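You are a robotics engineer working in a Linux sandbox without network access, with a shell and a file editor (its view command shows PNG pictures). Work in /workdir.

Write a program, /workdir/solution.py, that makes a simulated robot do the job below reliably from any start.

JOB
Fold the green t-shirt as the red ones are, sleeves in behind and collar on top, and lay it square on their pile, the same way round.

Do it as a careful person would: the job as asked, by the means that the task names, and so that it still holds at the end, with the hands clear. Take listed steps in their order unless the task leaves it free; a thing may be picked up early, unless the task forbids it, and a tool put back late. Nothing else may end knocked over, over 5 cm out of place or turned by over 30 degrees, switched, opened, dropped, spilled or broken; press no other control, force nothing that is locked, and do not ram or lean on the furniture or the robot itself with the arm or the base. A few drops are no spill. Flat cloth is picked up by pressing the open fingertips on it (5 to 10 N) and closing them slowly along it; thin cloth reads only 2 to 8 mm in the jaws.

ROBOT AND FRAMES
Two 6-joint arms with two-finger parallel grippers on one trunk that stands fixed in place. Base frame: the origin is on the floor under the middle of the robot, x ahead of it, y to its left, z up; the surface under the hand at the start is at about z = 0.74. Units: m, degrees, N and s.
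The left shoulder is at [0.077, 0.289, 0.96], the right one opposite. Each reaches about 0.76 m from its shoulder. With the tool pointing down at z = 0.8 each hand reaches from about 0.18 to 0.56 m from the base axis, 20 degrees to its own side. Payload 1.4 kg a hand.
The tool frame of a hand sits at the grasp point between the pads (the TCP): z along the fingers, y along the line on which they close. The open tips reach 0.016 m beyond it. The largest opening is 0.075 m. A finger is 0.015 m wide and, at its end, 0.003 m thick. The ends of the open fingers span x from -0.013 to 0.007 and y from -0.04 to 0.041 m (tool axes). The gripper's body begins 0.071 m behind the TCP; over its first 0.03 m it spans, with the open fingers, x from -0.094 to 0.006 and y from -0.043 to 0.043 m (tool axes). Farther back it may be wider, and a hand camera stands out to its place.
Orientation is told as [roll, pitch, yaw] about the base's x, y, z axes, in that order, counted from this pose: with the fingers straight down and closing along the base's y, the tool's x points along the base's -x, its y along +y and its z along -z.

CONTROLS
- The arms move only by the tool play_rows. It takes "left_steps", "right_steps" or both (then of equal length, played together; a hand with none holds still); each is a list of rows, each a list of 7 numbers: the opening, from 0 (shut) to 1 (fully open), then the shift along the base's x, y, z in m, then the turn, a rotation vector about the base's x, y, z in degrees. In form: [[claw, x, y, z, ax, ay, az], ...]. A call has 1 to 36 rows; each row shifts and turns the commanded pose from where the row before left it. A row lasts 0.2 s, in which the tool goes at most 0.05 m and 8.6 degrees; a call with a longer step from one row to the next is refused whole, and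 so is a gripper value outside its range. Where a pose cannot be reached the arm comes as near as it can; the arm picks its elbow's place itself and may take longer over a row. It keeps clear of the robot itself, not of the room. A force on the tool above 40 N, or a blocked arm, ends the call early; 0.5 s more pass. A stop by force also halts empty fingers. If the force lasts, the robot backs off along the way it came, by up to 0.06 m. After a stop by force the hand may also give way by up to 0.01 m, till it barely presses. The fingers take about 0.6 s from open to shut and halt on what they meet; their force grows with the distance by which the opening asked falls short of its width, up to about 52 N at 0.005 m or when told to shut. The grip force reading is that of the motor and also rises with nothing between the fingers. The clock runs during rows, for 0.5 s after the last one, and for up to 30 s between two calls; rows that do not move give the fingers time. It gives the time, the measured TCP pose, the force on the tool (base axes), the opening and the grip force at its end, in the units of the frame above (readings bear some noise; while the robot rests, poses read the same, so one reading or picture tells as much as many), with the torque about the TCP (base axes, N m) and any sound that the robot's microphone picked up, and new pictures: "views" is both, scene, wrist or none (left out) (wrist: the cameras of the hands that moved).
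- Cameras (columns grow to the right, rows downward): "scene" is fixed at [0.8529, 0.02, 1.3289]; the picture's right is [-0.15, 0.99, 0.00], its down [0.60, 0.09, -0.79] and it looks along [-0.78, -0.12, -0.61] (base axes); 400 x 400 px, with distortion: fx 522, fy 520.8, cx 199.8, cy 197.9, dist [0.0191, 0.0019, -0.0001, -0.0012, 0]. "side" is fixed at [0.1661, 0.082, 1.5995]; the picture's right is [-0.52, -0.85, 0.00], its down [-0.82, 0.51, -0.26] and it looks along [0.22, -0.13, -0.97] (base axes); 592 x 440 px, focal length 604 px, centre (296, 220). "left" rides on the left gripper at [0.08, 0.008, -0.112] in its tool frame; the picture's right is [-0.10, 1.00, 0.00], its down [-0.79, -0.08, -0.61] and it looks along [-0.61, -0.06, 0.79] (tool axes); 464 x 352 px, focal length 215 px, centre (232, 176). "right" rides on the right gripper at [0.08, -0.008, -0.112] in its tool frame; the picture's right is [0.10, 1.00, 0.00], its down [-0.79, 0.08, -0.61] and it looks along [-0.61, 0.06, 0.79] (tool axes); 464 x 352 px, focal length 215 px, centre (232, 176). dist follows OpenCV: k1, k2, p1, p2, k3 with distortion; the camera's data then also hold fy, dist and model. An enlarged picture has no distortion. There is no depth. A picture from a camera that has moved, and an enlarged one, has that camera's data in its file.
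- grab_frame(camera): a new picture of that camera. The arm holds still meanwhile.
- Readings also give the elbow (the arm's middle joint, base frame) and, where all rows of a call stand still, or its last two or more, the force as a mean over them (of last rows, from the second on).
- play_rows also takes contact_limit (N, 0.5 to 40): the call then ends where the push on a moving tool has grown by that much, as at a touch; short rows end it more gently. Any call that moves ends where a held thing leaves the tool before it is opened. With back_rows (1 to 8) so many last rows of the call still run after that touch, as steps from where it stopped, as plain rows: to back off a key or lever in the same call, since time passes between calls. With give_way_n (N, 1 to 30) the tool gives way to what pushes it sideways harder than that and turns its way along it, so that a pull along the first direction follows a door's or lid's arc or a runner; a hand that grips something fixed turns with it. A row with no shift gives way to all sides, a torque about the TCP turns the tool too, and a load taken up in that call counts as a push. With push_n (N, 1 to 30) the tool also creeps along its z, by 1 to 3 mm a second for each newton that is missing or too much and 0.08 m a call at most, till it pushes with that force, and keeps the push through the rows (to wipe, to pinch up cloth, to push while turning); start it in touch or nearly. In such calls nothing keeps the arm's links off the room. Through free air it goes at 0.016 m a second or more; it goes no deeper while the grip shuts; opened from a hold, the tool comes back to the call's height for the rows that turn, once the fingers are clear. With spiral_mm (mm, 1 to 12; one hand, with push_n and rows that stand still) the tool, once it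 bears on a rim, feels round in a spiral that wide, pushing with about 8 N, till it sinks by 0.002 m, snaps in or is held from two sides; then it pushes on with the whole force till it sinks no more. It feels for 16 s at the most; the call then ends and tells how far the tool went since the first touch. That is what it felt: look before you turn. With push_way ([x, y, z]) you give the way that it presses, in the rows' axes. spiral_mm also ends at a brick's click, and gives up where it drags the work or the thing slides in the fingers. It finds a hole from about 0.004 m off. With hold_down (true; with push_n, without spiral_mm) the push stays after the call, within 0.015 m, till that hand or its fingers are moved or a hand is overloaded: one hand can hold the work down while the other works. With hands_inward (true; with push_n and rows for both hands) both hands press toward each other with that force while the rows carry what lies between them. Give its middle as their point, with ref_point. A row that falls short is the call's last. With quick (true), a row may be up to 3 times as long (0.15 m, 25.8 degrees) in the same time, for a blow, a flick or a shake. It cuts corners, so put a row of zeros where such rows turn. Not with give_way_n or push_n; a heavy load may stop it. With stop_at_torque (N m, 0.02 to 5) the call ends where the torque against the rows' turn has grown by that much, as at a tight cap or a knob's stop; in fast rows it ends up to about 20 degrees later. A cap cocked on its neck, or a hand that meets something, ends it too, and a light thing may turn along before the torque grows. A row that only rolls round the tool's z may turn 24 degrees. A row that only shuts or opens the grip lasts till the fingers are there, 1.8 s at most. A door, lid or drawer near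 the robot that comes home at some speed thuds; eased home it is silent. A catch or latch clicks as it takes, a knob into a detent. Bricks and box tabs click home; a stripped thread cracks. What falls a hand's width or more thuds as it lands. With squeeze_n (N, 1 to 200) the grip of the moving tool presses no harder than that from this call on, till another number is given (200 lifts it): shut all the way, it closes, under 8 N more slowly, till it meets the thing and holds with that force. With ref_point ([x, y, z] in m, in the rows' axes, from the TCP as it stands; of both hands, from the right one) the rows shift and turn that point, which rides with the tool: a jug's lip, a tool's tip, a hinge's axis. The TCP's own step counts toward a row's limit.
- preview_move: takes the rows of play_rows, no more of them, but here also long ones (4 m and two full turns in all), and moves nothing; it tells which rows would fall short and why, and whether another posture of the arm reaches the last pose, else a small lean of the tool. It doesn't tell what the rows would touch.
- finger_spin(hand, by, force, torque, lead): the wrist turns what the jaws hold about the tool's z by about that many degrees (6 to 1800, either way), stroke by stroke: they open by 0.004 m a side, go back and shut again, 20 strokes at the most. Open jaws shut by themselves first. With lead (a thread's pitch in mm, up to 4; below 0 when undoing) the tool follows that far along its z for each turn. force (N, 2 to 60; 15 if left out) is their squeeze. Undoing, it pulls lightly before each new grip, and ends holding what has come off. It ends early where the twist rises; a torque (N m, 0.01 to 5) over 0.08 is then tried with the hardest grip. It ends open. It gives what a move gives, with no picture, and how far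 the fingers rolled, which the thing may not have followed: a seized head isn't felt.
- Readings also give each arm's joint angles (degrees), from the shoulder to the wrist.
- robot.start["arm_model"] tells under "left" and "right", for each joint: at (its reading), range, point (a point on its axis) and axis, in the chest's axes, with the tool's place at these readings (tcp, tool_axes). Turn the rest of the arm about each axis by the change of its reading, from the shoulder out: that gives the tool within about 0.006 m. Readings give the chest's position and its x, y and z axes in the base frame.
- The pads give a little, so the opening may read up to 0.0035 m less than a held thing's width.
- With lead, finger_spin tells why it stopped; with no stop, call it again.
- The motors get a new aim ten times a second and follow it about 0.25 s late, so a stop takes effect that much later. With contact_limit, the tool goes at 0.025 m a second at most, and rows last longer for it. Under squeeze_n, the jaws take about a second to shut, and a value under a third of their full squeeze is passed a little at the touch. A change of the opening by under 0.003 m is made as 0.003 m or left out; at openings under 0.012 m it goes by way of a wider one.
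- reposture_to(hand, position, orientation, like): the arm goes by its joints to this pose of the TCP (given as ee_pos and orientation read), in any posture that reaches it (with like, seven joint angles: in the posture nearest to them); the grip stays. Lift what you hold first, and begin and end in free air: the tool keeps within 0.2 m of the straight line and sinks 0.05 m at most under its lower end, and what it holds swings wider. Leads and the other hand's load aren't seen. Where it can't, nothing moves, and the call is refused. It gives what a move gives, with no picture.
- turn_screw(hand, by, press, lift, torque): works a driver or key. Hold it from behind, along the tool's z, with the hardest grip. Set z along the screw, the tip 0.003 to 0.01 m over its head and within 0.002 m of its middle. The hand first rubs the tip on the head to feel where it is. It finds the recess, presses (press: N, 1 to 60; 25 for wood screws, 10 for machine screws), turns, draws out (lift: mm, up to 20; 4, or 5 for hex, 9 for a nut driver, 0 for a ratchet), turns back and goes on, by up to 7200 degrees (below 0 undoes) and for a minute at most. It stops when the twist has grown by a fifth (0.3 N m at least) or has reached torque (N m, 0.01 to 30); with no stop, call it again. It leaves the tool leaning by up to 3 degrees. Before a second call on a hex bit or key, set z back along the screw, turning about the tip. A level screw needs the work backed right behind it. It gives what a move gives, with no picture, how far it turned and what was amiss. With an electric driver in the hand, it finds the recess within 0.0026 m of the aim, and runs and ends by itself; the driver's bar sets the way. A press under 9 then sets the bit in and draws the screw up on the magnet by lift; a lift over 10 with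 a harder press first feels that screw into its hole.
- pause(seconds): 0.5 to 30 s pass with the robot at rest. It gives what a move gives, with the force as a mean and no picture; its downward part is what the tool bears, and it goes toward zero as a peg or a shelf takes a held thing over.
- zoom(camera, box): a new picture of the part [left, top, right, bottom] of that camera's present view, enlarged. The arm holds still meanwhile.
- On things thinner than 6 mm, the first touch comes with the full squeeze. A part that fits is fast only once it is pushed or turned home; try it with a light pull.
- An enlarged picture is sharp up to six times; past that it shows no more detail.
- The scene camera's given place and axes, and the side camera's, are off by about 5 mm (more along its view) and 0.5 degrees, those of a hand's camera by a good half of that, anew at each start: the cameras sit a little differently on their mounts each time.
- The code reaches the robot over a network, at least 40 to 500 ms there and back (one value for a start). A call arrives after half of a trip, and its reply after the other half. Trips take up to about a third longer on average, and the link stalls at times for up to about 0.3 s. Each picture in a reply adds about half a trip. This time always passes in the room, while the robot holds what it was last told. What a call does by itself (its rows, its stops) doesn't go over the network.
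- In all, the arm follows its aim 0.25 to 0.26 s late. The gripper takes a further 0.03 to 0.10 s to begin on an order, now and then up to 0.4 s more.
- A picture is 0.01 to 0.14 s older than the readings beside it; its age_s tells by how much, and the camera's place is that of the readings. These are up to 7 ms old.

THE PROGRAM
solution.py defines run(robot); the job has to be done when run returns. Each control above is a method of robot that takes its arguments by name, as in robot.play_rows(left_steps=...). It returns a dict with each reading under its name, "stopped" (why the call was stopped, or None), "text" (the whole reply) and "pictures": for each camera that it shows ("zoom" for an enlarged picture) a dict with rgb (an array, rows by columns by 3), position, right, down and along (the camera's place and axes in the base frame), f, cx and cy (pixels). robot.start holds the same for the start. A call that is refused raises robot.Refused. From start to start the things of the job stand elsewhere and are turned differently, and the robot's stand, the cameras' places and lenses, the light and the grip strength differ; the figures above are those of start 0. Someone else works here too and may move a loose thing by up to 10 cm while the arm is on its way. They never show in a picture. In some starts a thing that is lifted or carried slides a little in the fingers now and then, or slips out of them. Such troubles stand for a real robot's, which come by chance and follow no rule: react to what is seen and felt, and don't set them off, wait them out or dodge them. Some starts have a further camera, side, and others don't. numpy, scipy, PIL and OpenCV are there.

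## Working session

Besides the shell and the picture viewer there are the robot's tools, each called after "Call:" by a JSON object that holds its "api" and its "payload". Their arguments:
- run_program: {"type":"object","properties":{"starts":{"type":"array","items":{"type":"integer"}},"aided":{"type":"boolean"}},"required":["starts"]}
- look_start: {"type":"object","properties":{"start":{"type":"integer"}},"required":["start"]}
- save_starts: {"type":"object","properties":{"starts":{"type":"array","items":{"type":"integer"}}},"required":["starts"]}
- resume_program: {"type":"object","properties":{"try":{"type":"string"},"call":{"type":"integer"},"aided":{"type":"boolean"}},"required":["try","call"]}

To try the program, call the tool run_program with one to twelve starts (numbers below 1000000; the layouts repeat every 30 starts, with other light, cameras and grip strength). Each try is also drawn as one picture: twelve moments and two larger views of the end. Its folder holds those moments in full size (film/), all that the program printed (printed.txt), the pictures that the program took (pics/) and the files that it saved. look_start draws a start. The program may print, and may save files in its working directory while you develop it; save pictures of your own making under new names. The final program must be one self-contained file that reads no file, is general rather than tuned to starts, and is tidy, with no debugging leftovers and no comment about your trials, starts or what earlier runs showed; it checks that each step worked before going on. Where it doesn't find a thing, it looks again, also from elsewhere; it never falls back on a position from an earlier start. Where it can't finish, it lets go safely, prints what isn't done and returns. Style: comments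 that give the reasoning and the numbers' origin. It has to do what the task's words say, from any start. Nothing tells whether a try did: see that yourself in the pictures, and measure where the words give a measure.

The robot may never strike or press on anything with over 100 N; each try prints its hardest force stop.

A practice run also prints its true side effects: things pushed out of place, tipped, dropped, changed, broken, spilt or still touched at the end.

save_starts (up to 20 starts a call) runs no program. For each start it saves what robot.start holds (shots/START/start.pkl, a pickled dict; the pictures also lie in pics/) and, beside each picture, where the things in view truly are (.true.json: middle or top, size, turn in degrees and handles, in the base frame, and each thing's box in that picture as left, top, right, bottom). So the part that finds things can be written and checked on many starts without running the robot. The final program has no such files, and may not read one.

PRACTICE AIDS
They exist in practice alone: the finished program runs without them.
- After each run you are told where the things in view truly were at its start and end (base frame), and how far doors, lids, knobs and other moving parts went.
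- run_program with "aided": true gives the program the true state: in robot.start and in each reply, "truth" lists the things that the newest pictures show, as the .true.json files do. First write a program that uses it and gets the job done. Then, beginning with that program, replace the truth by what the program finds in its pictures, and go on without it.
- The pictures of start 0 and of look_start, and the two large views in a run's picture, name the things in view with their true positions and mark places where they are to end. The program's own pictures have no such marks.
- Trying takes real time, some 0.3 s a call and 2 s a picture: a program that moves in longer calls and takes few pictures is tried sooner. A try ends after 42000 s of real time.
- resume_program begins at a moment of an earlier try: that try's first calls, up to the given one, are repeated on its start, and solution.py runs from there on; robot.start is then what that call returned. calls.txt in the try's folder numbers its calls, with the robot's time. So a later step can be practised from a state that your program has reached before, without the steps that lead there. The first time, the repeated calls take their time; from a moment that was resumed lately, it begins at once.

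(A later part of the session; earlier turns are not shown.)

```bash
cd /workdir; cat src/f_job.py
```

```text
# ---------------------------------------------------------------- the job

INSET = 0.021       # a corner is pinched this far inside its tip, where it is wider than the jaws
FOLD_LINE = 0.088   # the side folds lie this far from the middle
SIGNS = ((1, "+"), (-1, "-"))
OPT = {}


def area(box, step=0.06):
    """Points all over a Box."""
    u, v = (np.linspace(-side / 2, side / 2, int(side / step) + 2) for side in box.size)
    return box.world(np.dstack(np.meshgrid(u, v)).reshape(-1, 2))


class Lane(Box):
    """The ground for a lay. The held edge ends at `centre`, with the cloth toward `yaw` from it.
    The cloth hangs `drop` from the hands, the right one `lead` ahead of the left along the cloth."""

    def __init__(self, centre, yaw, drop, lead=0):
        super().__init__(centre, yaw, (0, 0))
        self.drop, self.lead, self.run = drop, lead, drop + 0.06

    def stations(self, points, span):
        """From the points up to the top, and from there down, for hands `span` apart."""
        start, across = (points["left"] + points["right"]) / 2, points["left"] - points["right"]
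        turn = wrap(self.yaw + 90 - heading(across))
        peak, high = self.world([self.run, 0]), self.drop + 0.035
        width = math.sqrt(max(span**2 - self.lead**2, 0.01))
        up, down = {}, {}
        for hand, side in SIDE.items():
            def station(centre, z, share, width, slope):
                along, rise = way(slope)
                ahead = -side * self.lead / 2 * share * at(-along * way(self.yaw), rise)
                point = at(centre + side * width / 2 * way(self.yaw + 90 - turn * (1 - share)), TABLE + z) + ahead
                return point, turn * share, UPRIGHT
            up[hand] = [(at(points[hand], TABLE + 0.06), 0, UPRIGHT),
                        station(start + 0.25 * (peak - start), 0.17, 0.4, min(norm(across), width), 90),
                        station(start + 0.65 * (peak - start), 0.1 + 0.55 * high, 0.85, width - 0.03, 90),
                        station(peak, high, 1, width + 0.015, 90)]
            down[hand] = [station(self.world([self.run * (1 - gone), 0]), 0.009 + (high - 0.009) * left, 1, width + more, slope)
                          for gone, left, more, slope in ((0.05, 0.88, 0.012, 90), (0.25, 0.66, 0.012, 75), (0.5, 0.42, 0.012, 55),
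                                                          (0.75, 0.2, 0.008, 35), (0.9, 0.06, 0.003, 15), (1, 0, -0.002, 0))]
        return up, down

    def shorten(self, rig, points, span):
        """Takes as much off the run as the arms are too short for."""
        while self.run > 0.2 and any(rig.reach(hand, up[-1][0], self.yaw) is None for wide in (span, span + 0.06)
                                     for hand, up in self.stations(points, wide)[0].items()):
            self.run -= 0.01
        self.run -= 0.01 * (self.run < self.drop + 0.06)


class Job(Bench):
    def __init__(self, robot):
        super().__init__(robot)
        self.lay_out()

    def lay_out(self):
        corners = self.table.corners()
        self.front, self.end = corners[:, 0].min(), corners[:, 1].max()
        self.middle = float(np.clip(0, self.pile.centre[1] + 0.42, self.end - 0.26))
        self.field = Box((0.47, self.middle), 0, (0.5, 0.52))
        self.history, self.misses = [], 0

    def corner_grip(self, tip):
        inward, _ = self.top.inward(tip)
        return Grip(tip + (INSET + 0.006 * min(self.misses, 2)) * inward, heading(inward))

    def lay(self, spots, points, span, lane):
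        """Lifts the held cloth, draws it taut and lays it toward the robot, so that the table drags it flat."""
        rig = self.rig
        up, down = lane.stations(points, span)
        self.carry(spots, up, 0.3)
        for _ in range(6):
            told, got = (norm(rig.tip("left", q["left"]) - rig.tip("right", q["right"]))
                         for q in (rig.aim, {hand: rig.posture(hand) for hand in HANDS}))
            trace("stretch", round(told, 3), round(got, 3), [float(rig.width(h)) for h in HANDS])
            span += 0.03
            wider = {hand: way[-1:] for hand, way in lane.stations(points, span)[0].items()}
            if told - got > 0.02 or not all(rig.holds(hand) and self.route(spots[hand], wider[hand])[0] is not None for hand in HANDS):
                break
            self.carry(spots, wider, 0.15)
        taut = lane.stations(points, got)[1]
        if all(q is not None for hand in HANDS for q in self.route(spots[hand], taut[hand])):
            down = taut
        self.carry(spots, down, 0.24)
        self.let_go(spots, down, -0.012 * way(lane.yaw))

    def plan_lay(self, grips, span, lanes):
        points = {hand: grip.xy for hand, grip in grips.items()}
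        for lane in lanes:
            lane.shorten(self.rig, points, span)
            up, down = lane.stations(points, span)
            spots = self.plan(grips, {hand: up[hand] + down[hand] for hand in HANDS})
            if spots:
                return spots, lane
        trace("no plan", points)
        return None, None

    def pinch_and_lay(self, grips, span, lanes):
        spots, lane = self.plan_lay(grips, span, lanes)
        if spots:
            trace("lane", lane.centre, lane.yaw, round(lane.run, 2))
            self.pinch(spots)
            self.lay(spots, {hand: grip.xy for hand, grip in grips.items()}, span, lane)
        return bool(spots)

    def spread(self, lie):
        """Hangs the shirt from a tip, trails it out on the table, takes what hung lowest and lays it down by both.
        Below a sleeve hangs the other sleeve or the opposite hem corner, and both lay the shirt open."""
        rig, top = self.rig, self.top
        reach = norm(top.rim - top.grid.xy[top.shirt].mean(0))
        tips = [k for k in np.argsort(-reach) if reach[k] >= np.roll(reach, 8 - k)[:17].max()]
        tips = list(top.rim[np.roll(tips, 1 - self.history.count("spread"))])
        if lie.merit > 0.5 and self.history[-3:] != ["spread"] * 3:
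            tips = [lie.sleeve_tip(side) for side, sign in SIGNS if lie.shows("sleeve" + sign, "shoulder" + sign) > 0.5] + tips
        for hand, tip in itertools.product(HANDS[::-1], (tip for tip in tips if tip is not None)):
            grip = self.corner_grip(tip)
            high, end = self.field.world(np.array([[0.05, -0.11], [-0.17, 0.27]]) * [1, SIDE[hand]])
            up = [(at(grip.xy, TABLE + 0.08), 0, UPRIGHT), (at((grip.xy + high) / 2, TABLE + 0.3), 0, UPRIGHT), (at(high, TABLE + 0.53), 0, UPRIGHT)]
            down = [(at(high + (end - high) * gone, TABLE + z), 0, UPRIGHT) for gone, z in ((0.1, 0.42), (0.25, 0.3), (0.5, 0.21), (0.75, 0.15), (1, 0.1))]
            spots = self.plan({hand: grip}, {hand: up + down})
            if spots:
                break
        else:
            raise Trouble("the shirt lies out of reach")
        other, along = OTHER[hand], unit(end - high)
        self.pinch(spots)
        self.carry(spots, {hand: up}, 0.35)
        self.carry(spots, {hand: down}, 0.3)
        top = self.look(area(Box(end - 0.31 * along, heading(along), (0.38, 0.26))), [other], tag="trail")
        if not rig.holds(hand) or not len(top.rim):
            raise Trouble("the shirt has slipped out")
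        low = top.rim[(norm(top.rim - end) * ((top.rim - end) @ along < 0)).argmax()]
        grip, span = self.corner_grip(low), norm(low - end)
        points = {hand: end, other: grip.xy}
        lane = Lane((max(0.27, self.front), self.middle), 0, 0.33)
        lane.shorten(rig, points, span)
        second = self.plan({other: grip}, {other: lane.stations(points, span)[0][other][:1]})
        if not second:
            raise Trouble("the shirt's end lies out of reach")
        self.pinch(second)
        self.lay({**spots, **second}, points, span, lane)
        return True

    def side_grips(self, hem, tip):
        return {"left": self.corner_grip(hem), "right": self.corner_grip(tip)}

    def side_lanes(self):
        return [Lane((max(0.27, self.front - 0.02) + more, self.middle), 0, 0.42, OPT["lead"]) for more in (0, 0.025)]

    def lay_by_side(self, lie):
        """Lays the shirt across, with its collar to the right, by the sleeve and the hem corner of one side."""
        found = []
        for side, sign in SIGNS:
            hem, tip = lie.hem_corner(side), lie.sleeve_tip(side)
            if hem is None or tip is None or lie.shows("side" + sign) < 0.3:
                continue
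            if lie.shows("sleeve" + sign) + lie.shows("shoulder" + sign, "neck" + sign) > 0.65 and 0.24 < norm(hem - tip) < 0.42:
                # With the collar to the right, side 1 is the far one; brought near, it turns the shirt over.
                flips = side > 0
                face_up = (lie.print_shows() > 0.001) != flips
                sharp = max(self.top.inward(hem)[1], self.top.inward(tip)[1])
                found.append((sharp - face_up, side, hem, tip))
        for _, side, hem, tip in sorted(found, key=lambda option: option[0]):
            trace("side", side, hem, tip)
            if self.pinch_and_lay(self.side_grips(hem, tip), 0.325, self.side_lanes()):
                return True
        return False

    def hem_lanes(self):
        """The left hand takes the right hem corner next, and can't get at it to the right of y = -0.1.
        Where the table ends too soon for that, the shirt is laid aslant."""
        y = min(0.05, self.end - 0.15)
        yaw = float(np.clip((self.end - y - 0.22) * 220, -16, -7))
        x = max(0.28, self.front + 0.03) - 0.15 * way(yaw)[1]
        return [Lane((x + more, y), yaw, 0.42) for more in (0, 0.025)]

    def lay_by_hem(self, lie):
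        corners = [lie.hem_corner(side) for side in (1, -1)]
        if any(p is None for p in corners) or lie.shows("hem+", "hem-") + lie.shows("side+", "side-") < 0.7:
            return False
        # With side 1 in the left hand, the shirt comes down with the same face up.
        pairs = (corners, corners[::-1]) if lie.print_shows() > 0.001 else (corners[::-1], corners)
        return any(self.pinch_and_lay(dict(zip(HANDS, map(self.corner_grip, pair))), 0.27, self.hem_lanes())
                   for pair in pairs if pair[0][1] > pair[1][1] - 0.1)

    def turn_over(self, lie):
        """Turns the face-up shirt over by one of its fold lines, so that the side beyond falls on its back."""
        places = {"left": np.array([OPT["hem"][0], FOLD_LINE]), "right": np.array([0.382, FOLD_LINE])}
        if abs(wrap(lie.yaw + 90)) > 35 or lie.print_shows() < 0.001:
            return False
        fits = {hand: lie.near(place) for hand, place in places.items()}
        points = {hand: fits[hand].world(place) for hand, place in places.items()}
        span = norm(points["left"] - points["right"])
        trace("turn_over?", round(lie.print_shows(), 4), [round(float(f.share), 2) for f in fits.values()], round(span, 3), points)
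        if min(fit.share for fit in fits.values()) < 0.78 or span < 0.27:
            return False
        # The hem is open. One finger goes down beside it, so that front and back are both pushed into
        # the jaws, where they read 3 mm or more; the front alone reads 2 mm.
        grips = {"left": Grip(points["left"], fits["left"].yaw + 90, 15, opening=OPT["hem"][1], least=0.0026 if self.misses < 2 else 0.001),
                 "right": Grip(points["right"], fits["right"].yaw, 90)}
        return self.pinch_and_lay(grips, 0.345, [Lane((max(0.275, self.front + 0.025) + more, self.middle), 0, 0.33) for more in (0, 0.025)])

    def fold(self, grips, ends, rise, z, lean):
        """Carries the pinched edge over an arc to `ends` and lets it go there."""
        chords = {hand: ends[hand] - grip.xy for hand, grip in grips.items()}
        travel = unit(sum(chords.values()))

        def arcs(starts):
            return {hand: [(at(starts[hand].xy + chord * (1 - math.cos(a)) / 2, TABLE + z * min(1, a) + rise * norm(chord) / 2 * math.sin(a)), 0,
                            grips[hand].tilt * way(grips[hand].yaw) - travel * lean * max(0, a / math.pi * 1.5 - 0.5))
                           for a in np.radians([30, 60, 90, 120, 150, 180])]
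                    for hand, chord in chords.items()}
        spots = self.plan(grips, arcs(grips))
        if not spots:
            trace("no plan", {h: g.xy for h, g in grips.items()})
            return False
        self.pinch(spots)
        stations = arcs(spots)
        if any(q is None for hand, spot in spots.items() for q in self.route(spot, stations[hand])):
            stations = arcs(grips)
        if OPT.get("film") and z > 0.015:
            self.carry(spots, {h: s[:3] for h, s in stations.items()}, 0.14)
            snap(self.rig, "foldmid")
            self.carry(spots, {h: s[3:] for h, s in stations.items()}, 0.14)
        else:
            self.carry(spots, stations, 0.14)
        trace("folded", {h: (self.rig.tip(h), ends[h], float(self.rig.width(h))) for h in spots})
        snap(self.rig, "fold", ("scene", "side") + HANDS * (z > 0.015))
        self.let_go(spots, stations, 0.03 * travel)
        return True

    def near_fold(self, lie):
        """The line of the first fold, as a Box with its origin at the hem; None if it isn't there or isn't straight."""
        rim = lie.local(self.top.rim)
        near = rim[(turned(self.top.normals, -lie.yaw)[:, 1] < -0.9) & (rim[:, 0] > 0.04) & (rim[:, 0] < 0.37) & (rim[:, 1] < 0)]
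        if len(near) < 40 or abs(wrap(lie.yaw + 90)) > 30:
            return None
        slope, offset = np.polyfit(*near.T, 1)
        rough = np.std(near[:, 1] - offset - slope * near[:, 0])
        trace("near fold", round(offset, 3), round(offset + 0.4 * slope, 3), "rough", round(rough, 4), "print", round(lie.print_shows(), 4))
        if rough > 0.005 or max(abs(offset + FOLD_LINE), abs(offset + 0.4 * slope + FOLD_LINE)) > 0.03:
            return None
        return Box(lie.world([0, offset]), lie.yaw + math.degrees(math.atan(slope)), (0, 0))

    def fold_far_side(self, lie):
        """Folds the far side and its sleeve onto the back, square to the near fold."""
        edge, tip = self.near_fold(lie), lie.sleeve_tip(1)
        if edge is None or tip is None:
            return False
        hem = lie.near(HEM_CORNER).world(HEM_CORNER + [0.02, -0.016 - 0.005 * min(self.misses, 2)])
        grips = {"left": Grip(hem, lie.yaw, 90), "right": self.corner_grip(tip)}
        ends = {}
        for hand, grip in grips.items():
            u, v = edge.local(grip.xy)
            ends[hand] = edge.world([u + 0.004 * -SIDE[hand], 2 * 0.185 - v + OPT["slack"][hand]])
        return self.fold(grips, ends, 0.8, 0.012, 20)

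    def outline_box(self, yaw):
        """The rectangle that the folded shirt fills, turned about `yaw`; None if it has no four sides."""
        top = self.top
        off = wrap(np.degrees(np.arctan2(top.normals[:, 1], top.normals[:, 0])) - yaw, 90)
        turn = off[(np.abs(off[:, None] - off) < 8).sum(1).argmax()]
        for _ in range(3):
            turn = off[np.abs(off - turn) < 12].mean()
        box = Box(top.rim.mean(0), yaw + turn, (0, 0))
        rim, out = box.local(top.rim), turned(top.normals, -box.yaw)
        sides = [[rim[sign * out[:, k] > 0.8, k] for k in (0, 1)] for sign in (-1, 1)]
        if min(len(side) for pair in sides for side in pair) < 8:
            return None
        low, high = (np.array([np.median(side) for side in pair]) for pair in sides)
        box = Box(box.world((low + high) / 2), box.yaw, high - low)
        trace("box", box.centre, round(box.yaw, 1), box.size, "out", round(-box.depth(top.rim).min(), 3), "in", round(box.depth(top.rim).max(), 3))
        wide = lambda u: np.ptp(box.local(top.rim)[np.abs(box.local(top.rim)[:, 0] - u) < 0.01, 1]).round(3)
        trace("widths", [float(wide(k * box.size[0])) for k in (-0.4, -0.2, 0, 0.2, 0.4)])
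        return box

    def fold_in_half(self, strip):
        """Folds the collar's end over to the hem by its two corners. They are only 15 cm
        apart, so each hand leans toward its own side and the two pass each other."""
        rim = strip.local(self.top.rim)
        end = rim[np.abs(rim[:, 0] - strip.size[0] / 2 + 0.05) < 0.02, 1]
        apart = max(0.14, np.ptp(end) - 0.026 - 0.008 * min(self.misses, 2))
        corners = [np.array([rim[np.abs(rim[:, 1] - v + 0.004 * np.sign(v)) < 0.006, 0].max(initial=0) - OPT["neck"], v])
                   for v in (end.min() + end.max()) / 2 + np.array([-apart, apart]) / 2]
        for pair, tilt in itertools.product((corners, corners[::-1]), (30, 36)):
            grips = {hand: Grip(strip.world(corner), strip.yaw + 90 - 90 * SIDE[hand], 15, opening=0.45, tilt=tilt) for hand, corner in zip(HANDS, pair)}
            ends = {hand: strip.world(corner * [-1, 1] + [OPT["over"], 0]) for hand, corner in zip(HANDS, pair)}
            if self.fold(grips, ends, OPT["rise"], 0.025, 0):
                return True
        return False

    def look_at_pile(self):
        views = self.views_of(area(Box(self.pile.centre, self.pile.yaw, self.pile.size + 0.06)), ["right"])
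        pile = find_pile(views, Grid(self.pile.centre, 0.25, 0.002), TABLE + 0.032)
        trace("pile", vars(pile), views=views, outline=pile.corners(), z=TABLE + 0.032)
        self.pile = pile
        self.rig.block = pile, PILE_TOP

    def tow_path(self, bundle, hitch, straight):
        """Places and turns of the hitch that bring the folded shirt square onto the pile, the last part `straight`.
        Towed cloth follows as a trailer does: a point 16 cm behind the hitch only ever moves toward it."""
        axle = hitch - 0.16 * unit(hitch)
        first, last = way(bundle.yaw + heading(hitch)), way(self.pile.yaw + heading(hitch))
        end = self.pile.world(axle)
        a, b, t = bundle.world(axle), end - straight * last, np.linspace(0, 1, 80)[:, None]
        curves = []
        for ahead, behind in itertools.product((0.05, 0.1, 0.15, 0.2, 0.3, 0.4), repeat=2):
            p, q = a + ahead * first, b - behind * last
            track = (1 - t)**3 * a + 3 * t * (1 - t) * ((1 - t) * p + t * q) + t**3 * b
            facing = unit((1 - t)**2 * (p - a) + 2 * t * (1 - t) * (q - p) + t * t * (b - q))
            curves.append(((norm(np.diff(facing, axis=0)) / norm(np.diff(track, axis=0))).max(), track, facing))
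        bend, track, facing = min(curves, key=lambda curve: curve[0])
        places = np.vstack([track + 0.16 * facing, end + 0.16 * last])
        turns = [wrap(heading(v) - heading(first)) for v in (*facing, last)]
        gone = np.r_[0, np.cumsum(norm(np.diff(places, axis=0)))]
        stops = np.linspace(0, gone[-1], math.ceil(gone[-1] / 0.03) + 1)
        trace("tow", straight, round(math.degrees(math.atan(0.16 * bend))), round(gone[-1], 2))
        return np.array([np.interp(stops, gone, x) for x in places.T]).T, np.interp(stops, gone, turns)

    def onto_pile(self, bundle):
        """Tows the folded shirt by a corner of its fold over the table and up onto the pile.
        Hung from one hand it would fall into a tent, and the other hand doesn't reach that far."""
        self.look_at_pile()
        inset, along, opening = OPT["hitch"]
        hitch = (inset - bundle.size / 2) * [along, 1]
        grip = Grip(bundle.world(hitch), bundle.yaw + heading(hitch) + OPT["across"], 15, TABLE + 0.003, opening, strict=0.2)
        for straight in np.arange(OPT["straight"], -0.01, -0.04):
            places, turns = self.tow_path(bundle, hitch, straight)
            high = PILE_TOP + OPT["lift"]
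            heights = np.interp(-self.pile.depth(places), [0.02, 0.12], [high, TABLE + 0.025])
            heights[0] = TABLE + 0.015
            heights[-3:] = np.linspace(high, PILE_TOP + 0.014, 4)[1:]
            stations = {"right": [(at(xy, z), turn, UPRIGHT) for xy, z, turn in zip(places, heights, turns)]}
            spots = self.plan({"right": grip}, stations)
            if spots:
                break
        else:
            trace("no plan", grip.xy)
            return False
        self.pinch(spots)
        on = int(np.argmax(self.pile.depth(places) > 0))
        cuts = [0, on - 4, on + 1, (on + 1 + len(places)) // 2, len(places)]
        for a, b in zip(cuts, cuts[1:]):
            self.carry(spots, {"right": stations["right"][a:b]}, 0.12)
            if a == 0:
                self.watch()
            snap(self.rig, "tow", ("side", "left", "right"))
        trace("carried", self.rig.tip("right"), places[-1], float(self.rig.width("right")))
        self.let_go(spots, stations, 0.015 * way(self.pile.yaw + heading(hitch)))
        return True

    def watch(self):
        q = self.rig.reach("left", np.array([0.3, max(-0.05, self.pile.centre[1] + 0.5), 0.93]), -75, 25 * way(-75))
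        if q is not None and self.rig.keep_apart({"left": [q]}):
            self.rig.move({"left": [q]}, 0.45)

    def attempt(self, name, step, *things):
        """Tries a step and notes it, unless it turns out not to apply or misses the cloth."""
        self.history.append(name)
        try:
            done = step(*things)
        except Miss:
            self.history.pop()
            self.misses += 1
            raise
        if not done:
            self.history.pop()
        self.misses *= not done
        return done

    def advance(self):
        """Looks at the shirt and does the next step. Returns whether the job is done."""
        last = self.history[-1] if self.history else "start"
        if last == "pile":
            self.look(area(Box(self.pile.centre, self.pile.yaw, (0.3, 0.26))), ["right"], z=TABLE + 0.055, tag="end")
            box = self.outline_box(self.pile.yaw) if len(self.top.rim) else None
            self.rig.travel({"right": self.rig.reach("right", at(self.pile.world([-0.1, 0.22]), 0.86), -70, 20 * way(-70))}, rest=1)
            snap(self.rig, "end", ("side", "right"))
            trace("end", box and (self.pile.local(box.centre), wrap(box.yaw - self.pile.yaw), box.size))
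            return True
        near = max(0.275, self.front + 0.025)
        ground, z = {"start": (Box(self.top.outline.mean(0), 0, (0.3, 0.3)), 0.003),
                     "over": (Box((near + 0.16, self.middle), 0, (0.42, 0.5)), 0.003),
                     "strip": (Box((near + 0.1, self.middle), 0, (0.3, 0.5)), 0.007),
                     "half": (Box((near + 0.1, self.middle + 0.1), 0, (0.3, 0.32)), 0.015)}.get(last, (self.field, 0.003))
        top = self.look(area(ground), z=TABLE + z, tag="after_" + last)
        if not len(top.rim):
            raise Trouble("the shirt is nowhere to be seen")
        box = self.outline_box(-90) if last in ("strip", "half") else None
        if box and last == "half" and box.size[0] < 0.3:
            return not self.attempt("pile", self.onto_pile, Box(box.centre, box.yaw + 180, box.size))
        if box and box.size[0] > 0.35 and box.size[1] < 0.23:
            return not self.attempt("half", self.fold_in_half, box)
        lie = find_lies(top)[0]
        trace("lie", round(lie.merit, 2), round(lie.yaw), round(top.area, 3))
        steps = [("strip", self.fold_far_side)] * (last in ("over", "strip"))
        steps += [("over", self.turn_over)]
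        steps += [("side", self.lay_by_side)] * (self.history[-3:] != ["side"] * 3)
        steps += [("hem", self.lay_by_hem)] * (self.history[-2:] != ["hem"] * 2)
        if not (lie.merit > 0.35 and top.area > 0.05 and any(self.attempt(name, step, lie) for name, step in steps)):
            self.attempt("spread", self.spread, lie)
        return False
```

```bash
cd /workdir; cat exp/e11.py; cat tools/mk.sh; cat tools/mock.py; ls tools; cat /tmp/t12.py
```

```text
TOW = {  # start: hitch (inset, along, opening), across, straight, lift
    0: ((0.022, 1, 0.6), 90, 0.24, 0.015), 3: ((0.022, 1, 0.6), 90, 0.24, 0.04), 12: ((0.022, 1, 0.6), 90, 0.08, 0.015),
    15: ((0.022, 1, 0.6), 90, 0.08, 0.04), 21: ((0.022, 1, 0.6), 90, 0.16, 0.025), 24: ((0.025, 0, 0.7), 90, 0.24, 0.05),
    1: ((0.025, 0.5, 0.7), 90, 0.2, 0.03), 9: ((0.03, 1, 0.6), 0, 0.16, 0.025), 5: ((0.022, 1, 0.6), 90, 0.24, 0.025),
    4: ((0.03, 1, 0.7), 90, 0.16, 0.025), 8: ((0.022, 1, 0.6), 90, 0.0, 0.025), 13: ((0.022, 1, 0.6), 90, 0.24, 0.065)}
@guarded
def run(robot):
    V=variant(robot);K=list(TOW).index(V) if V in TOW else 0
    hitch,across,straight,lift=TOW.get(V,TOW[0])
    OPT.update(lead=(0.065,0.025)[K%2],hem=((0.016,0.55),(0.012,0.45))[K//2%2],slack={'left':0.025,'right':0.045},
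               neck=(0.015,0.026)[K//4%2],rise=(0.6,0.8,0.7)[K%3],over=0.0,hitch=hitch,across=across,straight=straight,lift=lift,film=1)
    J=Job(robot);trace('variant',OPT)
    for n in range(14):
        if len(J.history)>=9 and J.history[-1] not in ('over','strip','half','pile'): break
        try:
            if J.advance(): return
        except Miss as t: trace('MISS',t)
        except Trouble as t:
            trace('TROUBLE',t);snap(J.rig,'trouble');J.stand_back()
#!/bin/bash
# usage: mk.sh exp/file.py   (dev build: src/*.py + harness + experiment)
cd /workdir; (echo "import os;os.environ['OPENBLAS_NUM_THREADS']='1'"; cat src/*.py tools/dev.py "$@") > solution.py; python3 -c "import ast;ast.parse(open('solution.py').read())"; date
# kinematic stand-in for the robot: catches crashes, refused rows and unreachable poses. usage: mock.py room_id
import sys,os,shutil
src=open('/workdir/solution.py').read()
os.makedirs('/tmp/mock',exist_ok=True);shutil.rmtree('/tmp/mock');os.makedirs('/tmp/mock');os.chdir('/tmp/mock')
exec(compile(src,'/workdir/solution.py','exec'))
Calibration.SAG=0;Calibration.fit=lambda s,v:([s.place(x) for x in v],1000)[1]
LAY={'0':((0.41,-0.431),0,(0.44,0.03)),'2':((0.51,-0.73),0,(0.47,-0.3)),'9':((0.36,-0.48),0,(0.33,-0.03)),'27':((0.46,-0.73),0,(0.48,-0.35)),
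 '10':((0.126,-0.595),-45,(0.39,-0.32)),'16':((0.725,-0.08),45,(0.45,0.225)),'25':((0.80,-0.15),45,(0.54,0.12)),'20':((0.731,0.41),90,(0.32,0.36))}
class Mock:
    class Refused(Exception): pass
    def __init__(s,lay):
        c,yaw,heap=LAY[lay];s.pile=Box(c,yaw,(0.229,0.189));s.table=Box(s.pile.world([0.185,0.35]),yaw,(0.8,1.12))
        s.g=Grid((0.5,0),1.2,0.003);s.shape=np.array([[.1,0],[.05,.09],[-.04,.11],[-.12,.02],[-.08,-.07],[.04,-.12]])+heap
        s.cmd={h:forward(h,np.array([30,15,85,78,90,30.])) for h in HANDS};s.w={h:0.075 for h in HANDS};s.t=0;s.span=0.5;s.hold={h:0 for h in HANDS};s.paint();s.start=s.reply(HANDS)
    def paint(s):
        im=np.zeros(s.g.shape+(3,),np.uint8)+np.uint8([120,118,115]);im[s.g.fill(s.table.corners())>0]=(200,160,105)
        im[s.g.fill(s.pile.corners())>0]=(150,55,55);im[s.g.fill(Box(s.pile.world([-.04,0]),s.pile.yaw,(.09,.03)).corners())>0]=(220,220,215)
        im[s.g.fill(s.shape)>0]=(60,92,60)
        if getattr(s,'print_',None) is not None: im[s.g.fill(s.print_)>0]=(220,220,215)
        s.im=im
    def actual(s,h):
        p,R=s.cmd[h];low=(p+R@TIP)[2]-0.01*math.hypot(R[0,2],R[1,2])
        if all(s.hold.values()):
            d=s.cmd[OTHER[h]][0]-p;over=norm(d)-s.span
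            if over>0 and inverse(h,p+unit(d)*over/2,R) is not None: p=p+unit(d)*over/2
        return p+[0,0,max(0,TABLE-low)],R
    def pic(s,h):
        p,R=s.actual(h);k=SIDE[h]
        along=unit(R@[-0.61,-0.06*k,0.79]);right=unit(R@[-0.1*k,1,0]);right=unit(right-along*(right@along));down=np.cross(along,right)
        C=p+R@[0.08,0.008*k,-0.112];K=np.array([[215,0,231.5],[0,215,175.5],[0,0,1]]);x,y=s.g.corner-C[:2]
        A=np.array([[0,-s.g.step,x],[-s.g.step,0,y],[0,0,TABLE-C[2]]])
        rgb=cv2.warpPerspective(s.im,K@np.array([right,down,along])@A,(464,352))
        return dict(rgb=rgb,position=C,right=right,down=down,along=along,f=215,cx=232,cy=176)
    def reply(s,cams=()):
        r=dict(time=s.t,stopped=None,text='',pictures={h:s.pic(h) for h in cams})
        for h in HANDS:
            p,R=s.actual(h);q=inverse(h,p,R)
            r[h+'_ee_pos']=p;r[h+'_joint angles']=np.insert(q,2,0);r[h+'_gripper_width']=s.w[h];r[h+'_ft_force']=[0,0,0]
        return r
    def grab_frame(s,camera): return dict(pictures=s.reply([camera])['pictures'])
    def reposture_to(s,hand,position,orientation,like):
        s.cmd[hand]=(np.array(position),Rotation.from_euler('xyz',orientation,degrees=True).as_matrix()@DOWN);s.t+=2;return s.reply()
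    def preview_move(s,**kw): return dict(text='fine')
    def pause(s,seconds): s.t+=seconds;return s.reply()
    def play_rows(s,views='none',quick=False,**kw):
        st={h:np.array(kw[h+'_steps']) for h in HANDS if h+'_steps' in kw};n={len(v) for v in st.values()};assert len(n)==1;n=n.pop();assert 1<=n<=36
        for i in range(n):
            for h,v in st.items():
                r=v[i];m=3 if quick else 1;assert 0<=r[0]<=1 and norm(r[1:4])<=0.05*m and norm(r[4:])<=8.6*m,r
                p,R=s.cmd[h];s.cmd[h]=(p+r[1:4],Rotation.from_rotvec(r[4:],degrees=True).as_matrix()@R)
                q=inverse(h,*s.cmd[h])
                if q is None or (q<LOW-.01).any() or (q>HIGH+.01).any(): print('!! out of range',h,i,q,s.cmd[h][0])
                if r[0]>0.05: s.w[h]=r[0]*0.075;s.hold[h]=0
                elif s.w[h]>0.004: s.hold[h]=s.cmd[h][0][2]<0.84;s.w[h]=0.003*s.hold[h];s.span=max(0.3,norm(s.cmd['left'][0]-s.cmd['right'][0])+0.05)
                c,rad=body(h,inverse(h,*s.actual(h)))
                if (c[3:,2]-rad[3:]).min()<TABLE-0.005: print('!! low',h,(c[:,2]-rad).round(3))
            g=gap({h:inverse(h,*s.actual(h)) for h in HANDS})
            if g<0.01: print('!! arms near',round(g,3),_N[0],i)
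        s.t+=n*0.2+0.6
        return s.reply(list(st) if views!='none' else ())
M=Mock(sys.argv[1])
variant=lambda r:int(os.environ.get('V',0))
_tr=trace
def trace(tag,*a,**d):
    _tr(tag,*a)
    if tag=='pinched': mock_hook(M,a,d);M.paint()
def mock_hook(M,a,d):
    import inspect
    fr={f.function:f.frame for f in inspect.stack()};J=fr['pinch'].f_locals['self'];y=J.middle;M.print_=None
    def up(b): M.shape=b.world(FLAT);M.print_=Box(b.world(PRINT),0,(.05,.05)).corners()
    if 'spread' in fr:
        M.n=getattr(M,'n',0)+1
        if M.n%2: M.shape=np.array([[.5,0.08],[.46,.12],[.3,-.2],[.44,-.05]])+[0,y]
        else: b=Box((max(.27,J.front)+.28,y),176,(0,0));M.shape=b.world(np.c_[FLAT[:,0].clip(None,.3),FLAT[:,1]])
    elif 'lay_by_side' in fr: up(Box((J.side_lanes()[0].centre[0]+.175,y+0.18),-87,(0,0)))
    elif 'lay_by_hem' in fr: lane=J.hem_lanes()[0];up(Box(lane.world([-.012,0]),lane.yaw+float(os.environ.get('T',5)),(0,0)))
    elif 'turn_over' in fr: M.b=b=Box((max(0.362,M.table.corners()[:,0].min()+.11),y+0.2),-90,(0,0));M.shape=b.world(np.c_[FLAT[:,0],FLAT[:,1].clip(-0.088)])
    elif 'fold_far_side' in fr: M.shape=M.b.world(np.c_[FLAT[:,0],FLAT[:,1].clip(-0.088,0.09)])
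    elif 'fold_in_half' in fr: M.shape=Box(M.b.world([0.11,0]),0,(0.18,0.22)).corners()
    elif 'onto_pile' in fr: M.shape=M.pile.corners()
try: run(M)
finally:
    if len(sys.argv)>2: print(open('log.txt').read())
    print('time',M.t,'calls',_N[0],'cpu',time.process_time())
ba0.py
ba1.py
ba2.py
dev.py
fitbody.py
fitbody2.py
geo.py
last.py
lib.py
mk.sh
mock.py
off.py
pinches.py
rows.py
seq.py
sheet.py
summ.py
tcal.py
tcal2.py
tkin.py
tlie.py
tops.py
vis.py
exec(open('/tmp/t6.py').read().split("if __name__")[0])
class Stop(Exception): pass
def stop(spots): raise Stop(spots)
OPT.update(neck=.02,over=0,rise=.7,hitch=(.022,1,.6),across=90,straight=.24,lift=.025)
class Top: pass
msgs=[]
def trace(*a,**k): msgs.append(a)
LAYS=[(.36,-.68),(.36,-.63),(.36,-.48),(.41,-.73),(.41,-.68),(.41,-.58),(.41,-.43),(.46,-.73),(.46,-.58),(.51,-.73)]
def mk(px,py):
    J=synth(px,py);J.rig.block=J.pile,PILE_TOP;J.pinch=stop;J.look_at_pile=lambda:0;return J
if __name__=='__main__':
 for px,py in LAYS:
  J=mk(px,py);out=f'{px} {py} mid {J.middle:.2f} '
  near=max(.275,J.front+.025)-.008
  for dy,T,w in ((-.012,0,.185),(-.03,-5,.17),(.01,5,.17),(0,0,.16)):
    strip=Box((near+w/2,J.middle+dy),-90+T,(.417,w));J.top=Top();J.top.rim=even_outline(strip.corners())[0];msgs.clear()
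    try: J.fold_in_half(strip);out+=' NO'
    except Stop as e: sp=e.args[0];out+=f' ok{len(msgs)}({sp["left"].tilt:.0f},{sp["right"].tilt:.0f})'
  b=Box((near+.092,J.middle+.09),90,(.215,.185));msgs.clear()
  try: J.onto_pile(b);out+=' tow NO'
  except Stop as e: out+=f' tow {msgs[-1]}'
  print(out.replace('np.float64',''))
```

```bash
cd /workdir; cat tools/dev.py tools/last.py tools/seq.py tools/off.py; python3 tools/seq.py 018; python3 tools/last.py 018 330 after_over,after_strip,after_half,end 15 24 1 9 5 8 13
```

```text
# ======================= development harness (not part of the final program)
import time, pickle, os, traceback
cv2.setNumThreads(1)
np.set_printoptions(precision=3, suppress=True, linewidth=200)
_T0 = time.time()
_N = [0]
def log(*a):
    with open('log.txt', 'a') as f: print(*a, file=f)
def _plain(v):
    if isinstance(v, dict): return {k: _plain(x) for k, x in v.items()}
    if isinstance(v, (list, tuple)): return [_plain(x) for x in v]
    if type(v).__module__ in ('numpy', 'builtins') : return v
    return {'__cls__': type(v).__name__, **{k: _plain(x) for k, x in vars(v).items() if k not in ('robot', 'xy', 'reply')}}
def trace(tag, *a, **data):
    log('   #', tag, *a)
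    if data:
        with open(f'tr_{_N[0]:03d}_{tag}.pkl', 'wb') as f: pickle.dump(_plain(dict(data, truth=_TR[0], call=_N[0])), f)
_TR = [None]
class Recorder:
    def __init__(s, robot): s._r = robot; s.start = robot.start; s.Refused = robot.Refused; s._truth(robot.start)
    def _truth(s, r):
        for t in r.get('truth') or []:
            if 'green' in t['name'] and t != _TR[0]:
                _TR[0] = t; log('   T', {k: t.get(k) for k in ('own_corners', 'neck', 'lies_open', 'top_z')})
    def __getattr__(s, name):
        def call(**kw):
            r = getattr(s._r, name)(**kw); _N[0] += 1
            o = f"{_N[0]} [{r.get('time', 0):.1f}|{time.time()-_T0:.0f}] {name}"
            if name == 'play_rows':
                for h in HANDS:
                    if h + '_steps' in kw: o += f" {h[0]}{len(kw[h+'_steps'])}:{np.array(r[h+'_ee_pos'])} F{r[h+'_ft_force']} w{r[h+'_gripper_width']}"
            for k, v in r.items():
                if k not in ('stopped', 'text', 'time', 'pictures', 'truth', 'chest position', 'chest axes', 'arm_model', 'stops so far', 'taken') and not k.startswith(('left_', 'right_')) and 'joints allow' not in k: o += f' |!! {k}: {v}'
            if r.get('stopped'): o += ' STOPPED'
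            log(o); s._truth(r)
            return r
        return call

def snap(rig,tag,cams=('scene','side')):
    for c in cams:
        if c in rig.robot.start['pictures']:
            cv2.imwrite(f's_{_N[0]:03d}_{tag}_{c}.jpg',rig.robot.grab_frame(camera=c)['pictures'][c]['rgb'][...,::-1])
def variant(robot):
    p=robot.start['left_ee_pos']
    m=re.search(r'start(\d+)',os.getcwd())
    return int(m.group(1)) if m else int(round(abs(p[0])*1e4+abs(p[1])*1e4))
def guarded(f):
    def run(robot):
        try: f(Recorder(robot))
        except Exception as e:
            log(traceback.format_exc());print('EXC',repr(e)[:80])
    return run
# usage: last.py RUN width tags(comma) start... : for each start the last trace of each tag, one column per start
exec(open('/workdir/tools/tops.py').read().split("if __name__")[0])
ims=[];names=[];starts=sys.argv[4:]
for tag in sys.argv[3].split(','):
    for s in starts:
        fs=sorted(glob.glob(f'/workdir/runs/{sys.argv[1]}_start{s}/tr_*_{tag}.pkl'))
        half={'end':(0.17,0.17),'after_half':(0.17,0.17),'after_pile':(0.17,0.17),'after_strip':(0.14,0.25)}.get(tag,(0.25,0.27))
        if fs: im=draw(fs[-1],None,half,0.0012);names.append(fs[-1].split('start')[1].replace('tr_','').replace('after_','')[:-4])
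        else: im=np.zeros((int(half[0]*2/0.0012),int(half[1]*2/0.0012),3),np.uint8);names.append('')
        w=int(sys.argv[2]);im=cv2.resize(im,(w,int(w*half[0]/half[1])),interpolation=cv2.INTER_AREA)
        cv2.putText(im,names[-1],(2,12),0,0.42,(0,0,0),3);cv2.putText(im,names[-1],(2,12),0,0.42,(255,255,255),1);ims.append(im)
n=len(starts)
cv2.imwrite('/workdir/v/a.png',np.vstack([np.hstack(ims[k:k+n]) for k in range(0,len(ims),n)]))
# one line per try: the sequence of looks, troubles and missing plans
import sys,glob,re
for d in sorted(glob.glob(f'/workdir/runs/{sys.argv[1]}_start*'),key=lambda d:int(d.split('start')[-1])):
    o=[];n=0
    for l in open(d+'/log.txt'):
        m=re.match(r'(\d+) \[',l)
        if m:
            n=m[1]
            if 'STOPPED' in l: o.append('STOP@'+n)
            elif '|!!' in l: o.append('!!@'+n)
        m=re.match(r"\s+# (after_\w+|end|TROUBLE.*|MISS.*|no plan|lie \S+)",l)
        if m: o.append(m[1].replace('after_','').replace('lie ','m')+('@'+n if m[1].startswith('after') else ''))
        if l.startswith('Traceback'): o.append('EXC')
    print(d.split('start')[-1],' '.join(o))
# offline Job from a run folder (no robot): job(folder), job.load_top(trace)
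exec(open('/workdir/tools/tops.py').read().split("if __name__")[0])
class Still:
    def __init__(s):
        s.start={'pictures':{h:{'position':np.zeros(3)} for h in HANDS}}
        for h in HANDS: s.start[h+'_joint angles']=np.insert(PARKED,2,0);s.start[h+'_gripper_width']=0
def job(folder):
    d=load(glob.glob(folder+'/tr_*_room.pkl')[0])
    J=Job.__new__(Job);J.rig=rig=Rig(Still());rig.calibration.x=d['x'];rig.shift={h:rig.calibration.shift(h) for h in HANDS}
    J.table,J.pile=d['table'],d['pile']
    for k in range(4):
        normal = way(J.table.yaw + 90 * k);point = J.table.centre - normal * J.table.size[k % 2] / 2
        if min((SHOULDER[hand][:2] - point) @ normal for hand in HANDS) > 0.2: rig.walls.append((point, normal))
    J.grid=Grid((0.45, 0), (0.42, 0.75), 0.003);J.room_views=d['views'];J.lay_out()
    return J
def load_top(J,f):
    d=load(f);J.top=TopView(d['views'],J.grid,d.get('z',TABLE+0.003));return J.top
0 start@53 m0.27 spread@73 m0.35 spread@93 m0.71 no plan no plan hem@104 m0.54 hem@114 m0.52 spread@135 m0.83 hem@146 m0.83 no plan side@158 m0.84 side@170 m0.6 over@181 m0.7 STOP@189
1 start@53 m0.29 spread@74 m0.7 hem@87 m0.85 side@98 m1.02 over@110 m0.78 strip@121 half@137 end end
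3 start@53 m0.28 spread@74 m0.39 side@85 m0.68 MISS the fingers missed the cloth side@93 m0.66 STOP@97 side@104 m0.72 side@114 m1.16 no plan no plan spread@134 m0.7 side@145 m0.75 side@156 m0.76 side@167 m0.85
4 start@53 m0.29 spread@74 m0.55 hem@88 m0.9 side@99 m1.27 over@111 m0.89 strip@122 half@138 no plan
5 start@53 m0.27 spread@73 m0.7 hem@88 m1.14 side@99 m0.87 over@111 m0.86 strip@122 half@138 end end
8 start@53 m0.28 spread@74 m0.63 hem@85 m0.79 side@96 m1.07 MISS the fingers missed the cloth side@104 m1.11 MISS the fingers missed the cloth side@112 m1.11 over@124 m0.63 strip@135 half@151 end end
9 start@53 m0.27 spread@74 m0.65 hem@85 m0.72 side@96 m0.93 over@108 m0.87 side@121 m1.05 MISS the fingers missed the cloth side@129 m1.11 MISS the fingers missed the cloth side@137 m1.11 over@149 m0.56 side@160 m0.71 over@171 m0.78 strip@182 half@198 end end
12 start@53 m0.28 spread@73 m0.55 hem@84 m0.8 side@95 m0.89 over@106 m0.81 side@117 m0.84 STOP@122 side@128 m0.44 no plan no plan TROUBLE the shirt's end lies out of reach spread@150 m0.28 MISS the cloth isn't where it was seen spread@155 m0.29 MISS the cloth isn't where it was seen spread@160 m0.3 spread@181 m0.36
13 start@53 m0.28 spread@76 m0.58 MISS the fingers missed the cloth spread@84 m0.57 hem@95 m0.72 side@105 m1.09 MISS the fingers missed the cloth side@113 m1.27 MISS the fingers missed the cloth side@123 m1.25 over@135 m0.67 side@146 m0.83 over@158 m0.87 strip@169 half@185 end end
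15 start@53 m0.28 spread@71 m0.62 hem@82 m1.09 side@93 m0.68 over@105 m0.83 MISS the fingers missed the cloth over@113 m0.85 MISS the fingers missed the cloth over@121 m0.84 strip@132 no plan no plan TROUBLE the arms are in each other's way half@154 end end
21 start@53 m0.28 spread@73 m0.54 MISS the fingers missed the cloth spread@81 m0.54 MISS the fingers missed the cloth spread@89 m0.54 MISS the fingers missed the cloth spread@97 m0.54 hem@108 m0.49 hem@118 m0.47 spread@138 m0.47 hem@150 m0.44 hem@163 m0.84 no plan no plan spread@186 m0.94 hem@198 m0.65
24 start@53 m0.27 spread@77 m0.58 hem@91 m0.89 side@102 m1.01 over@113 m0.72 strip@124 no plan no plan half@140 STOP@166 TROUBLE an arm was held up on its way end end
```

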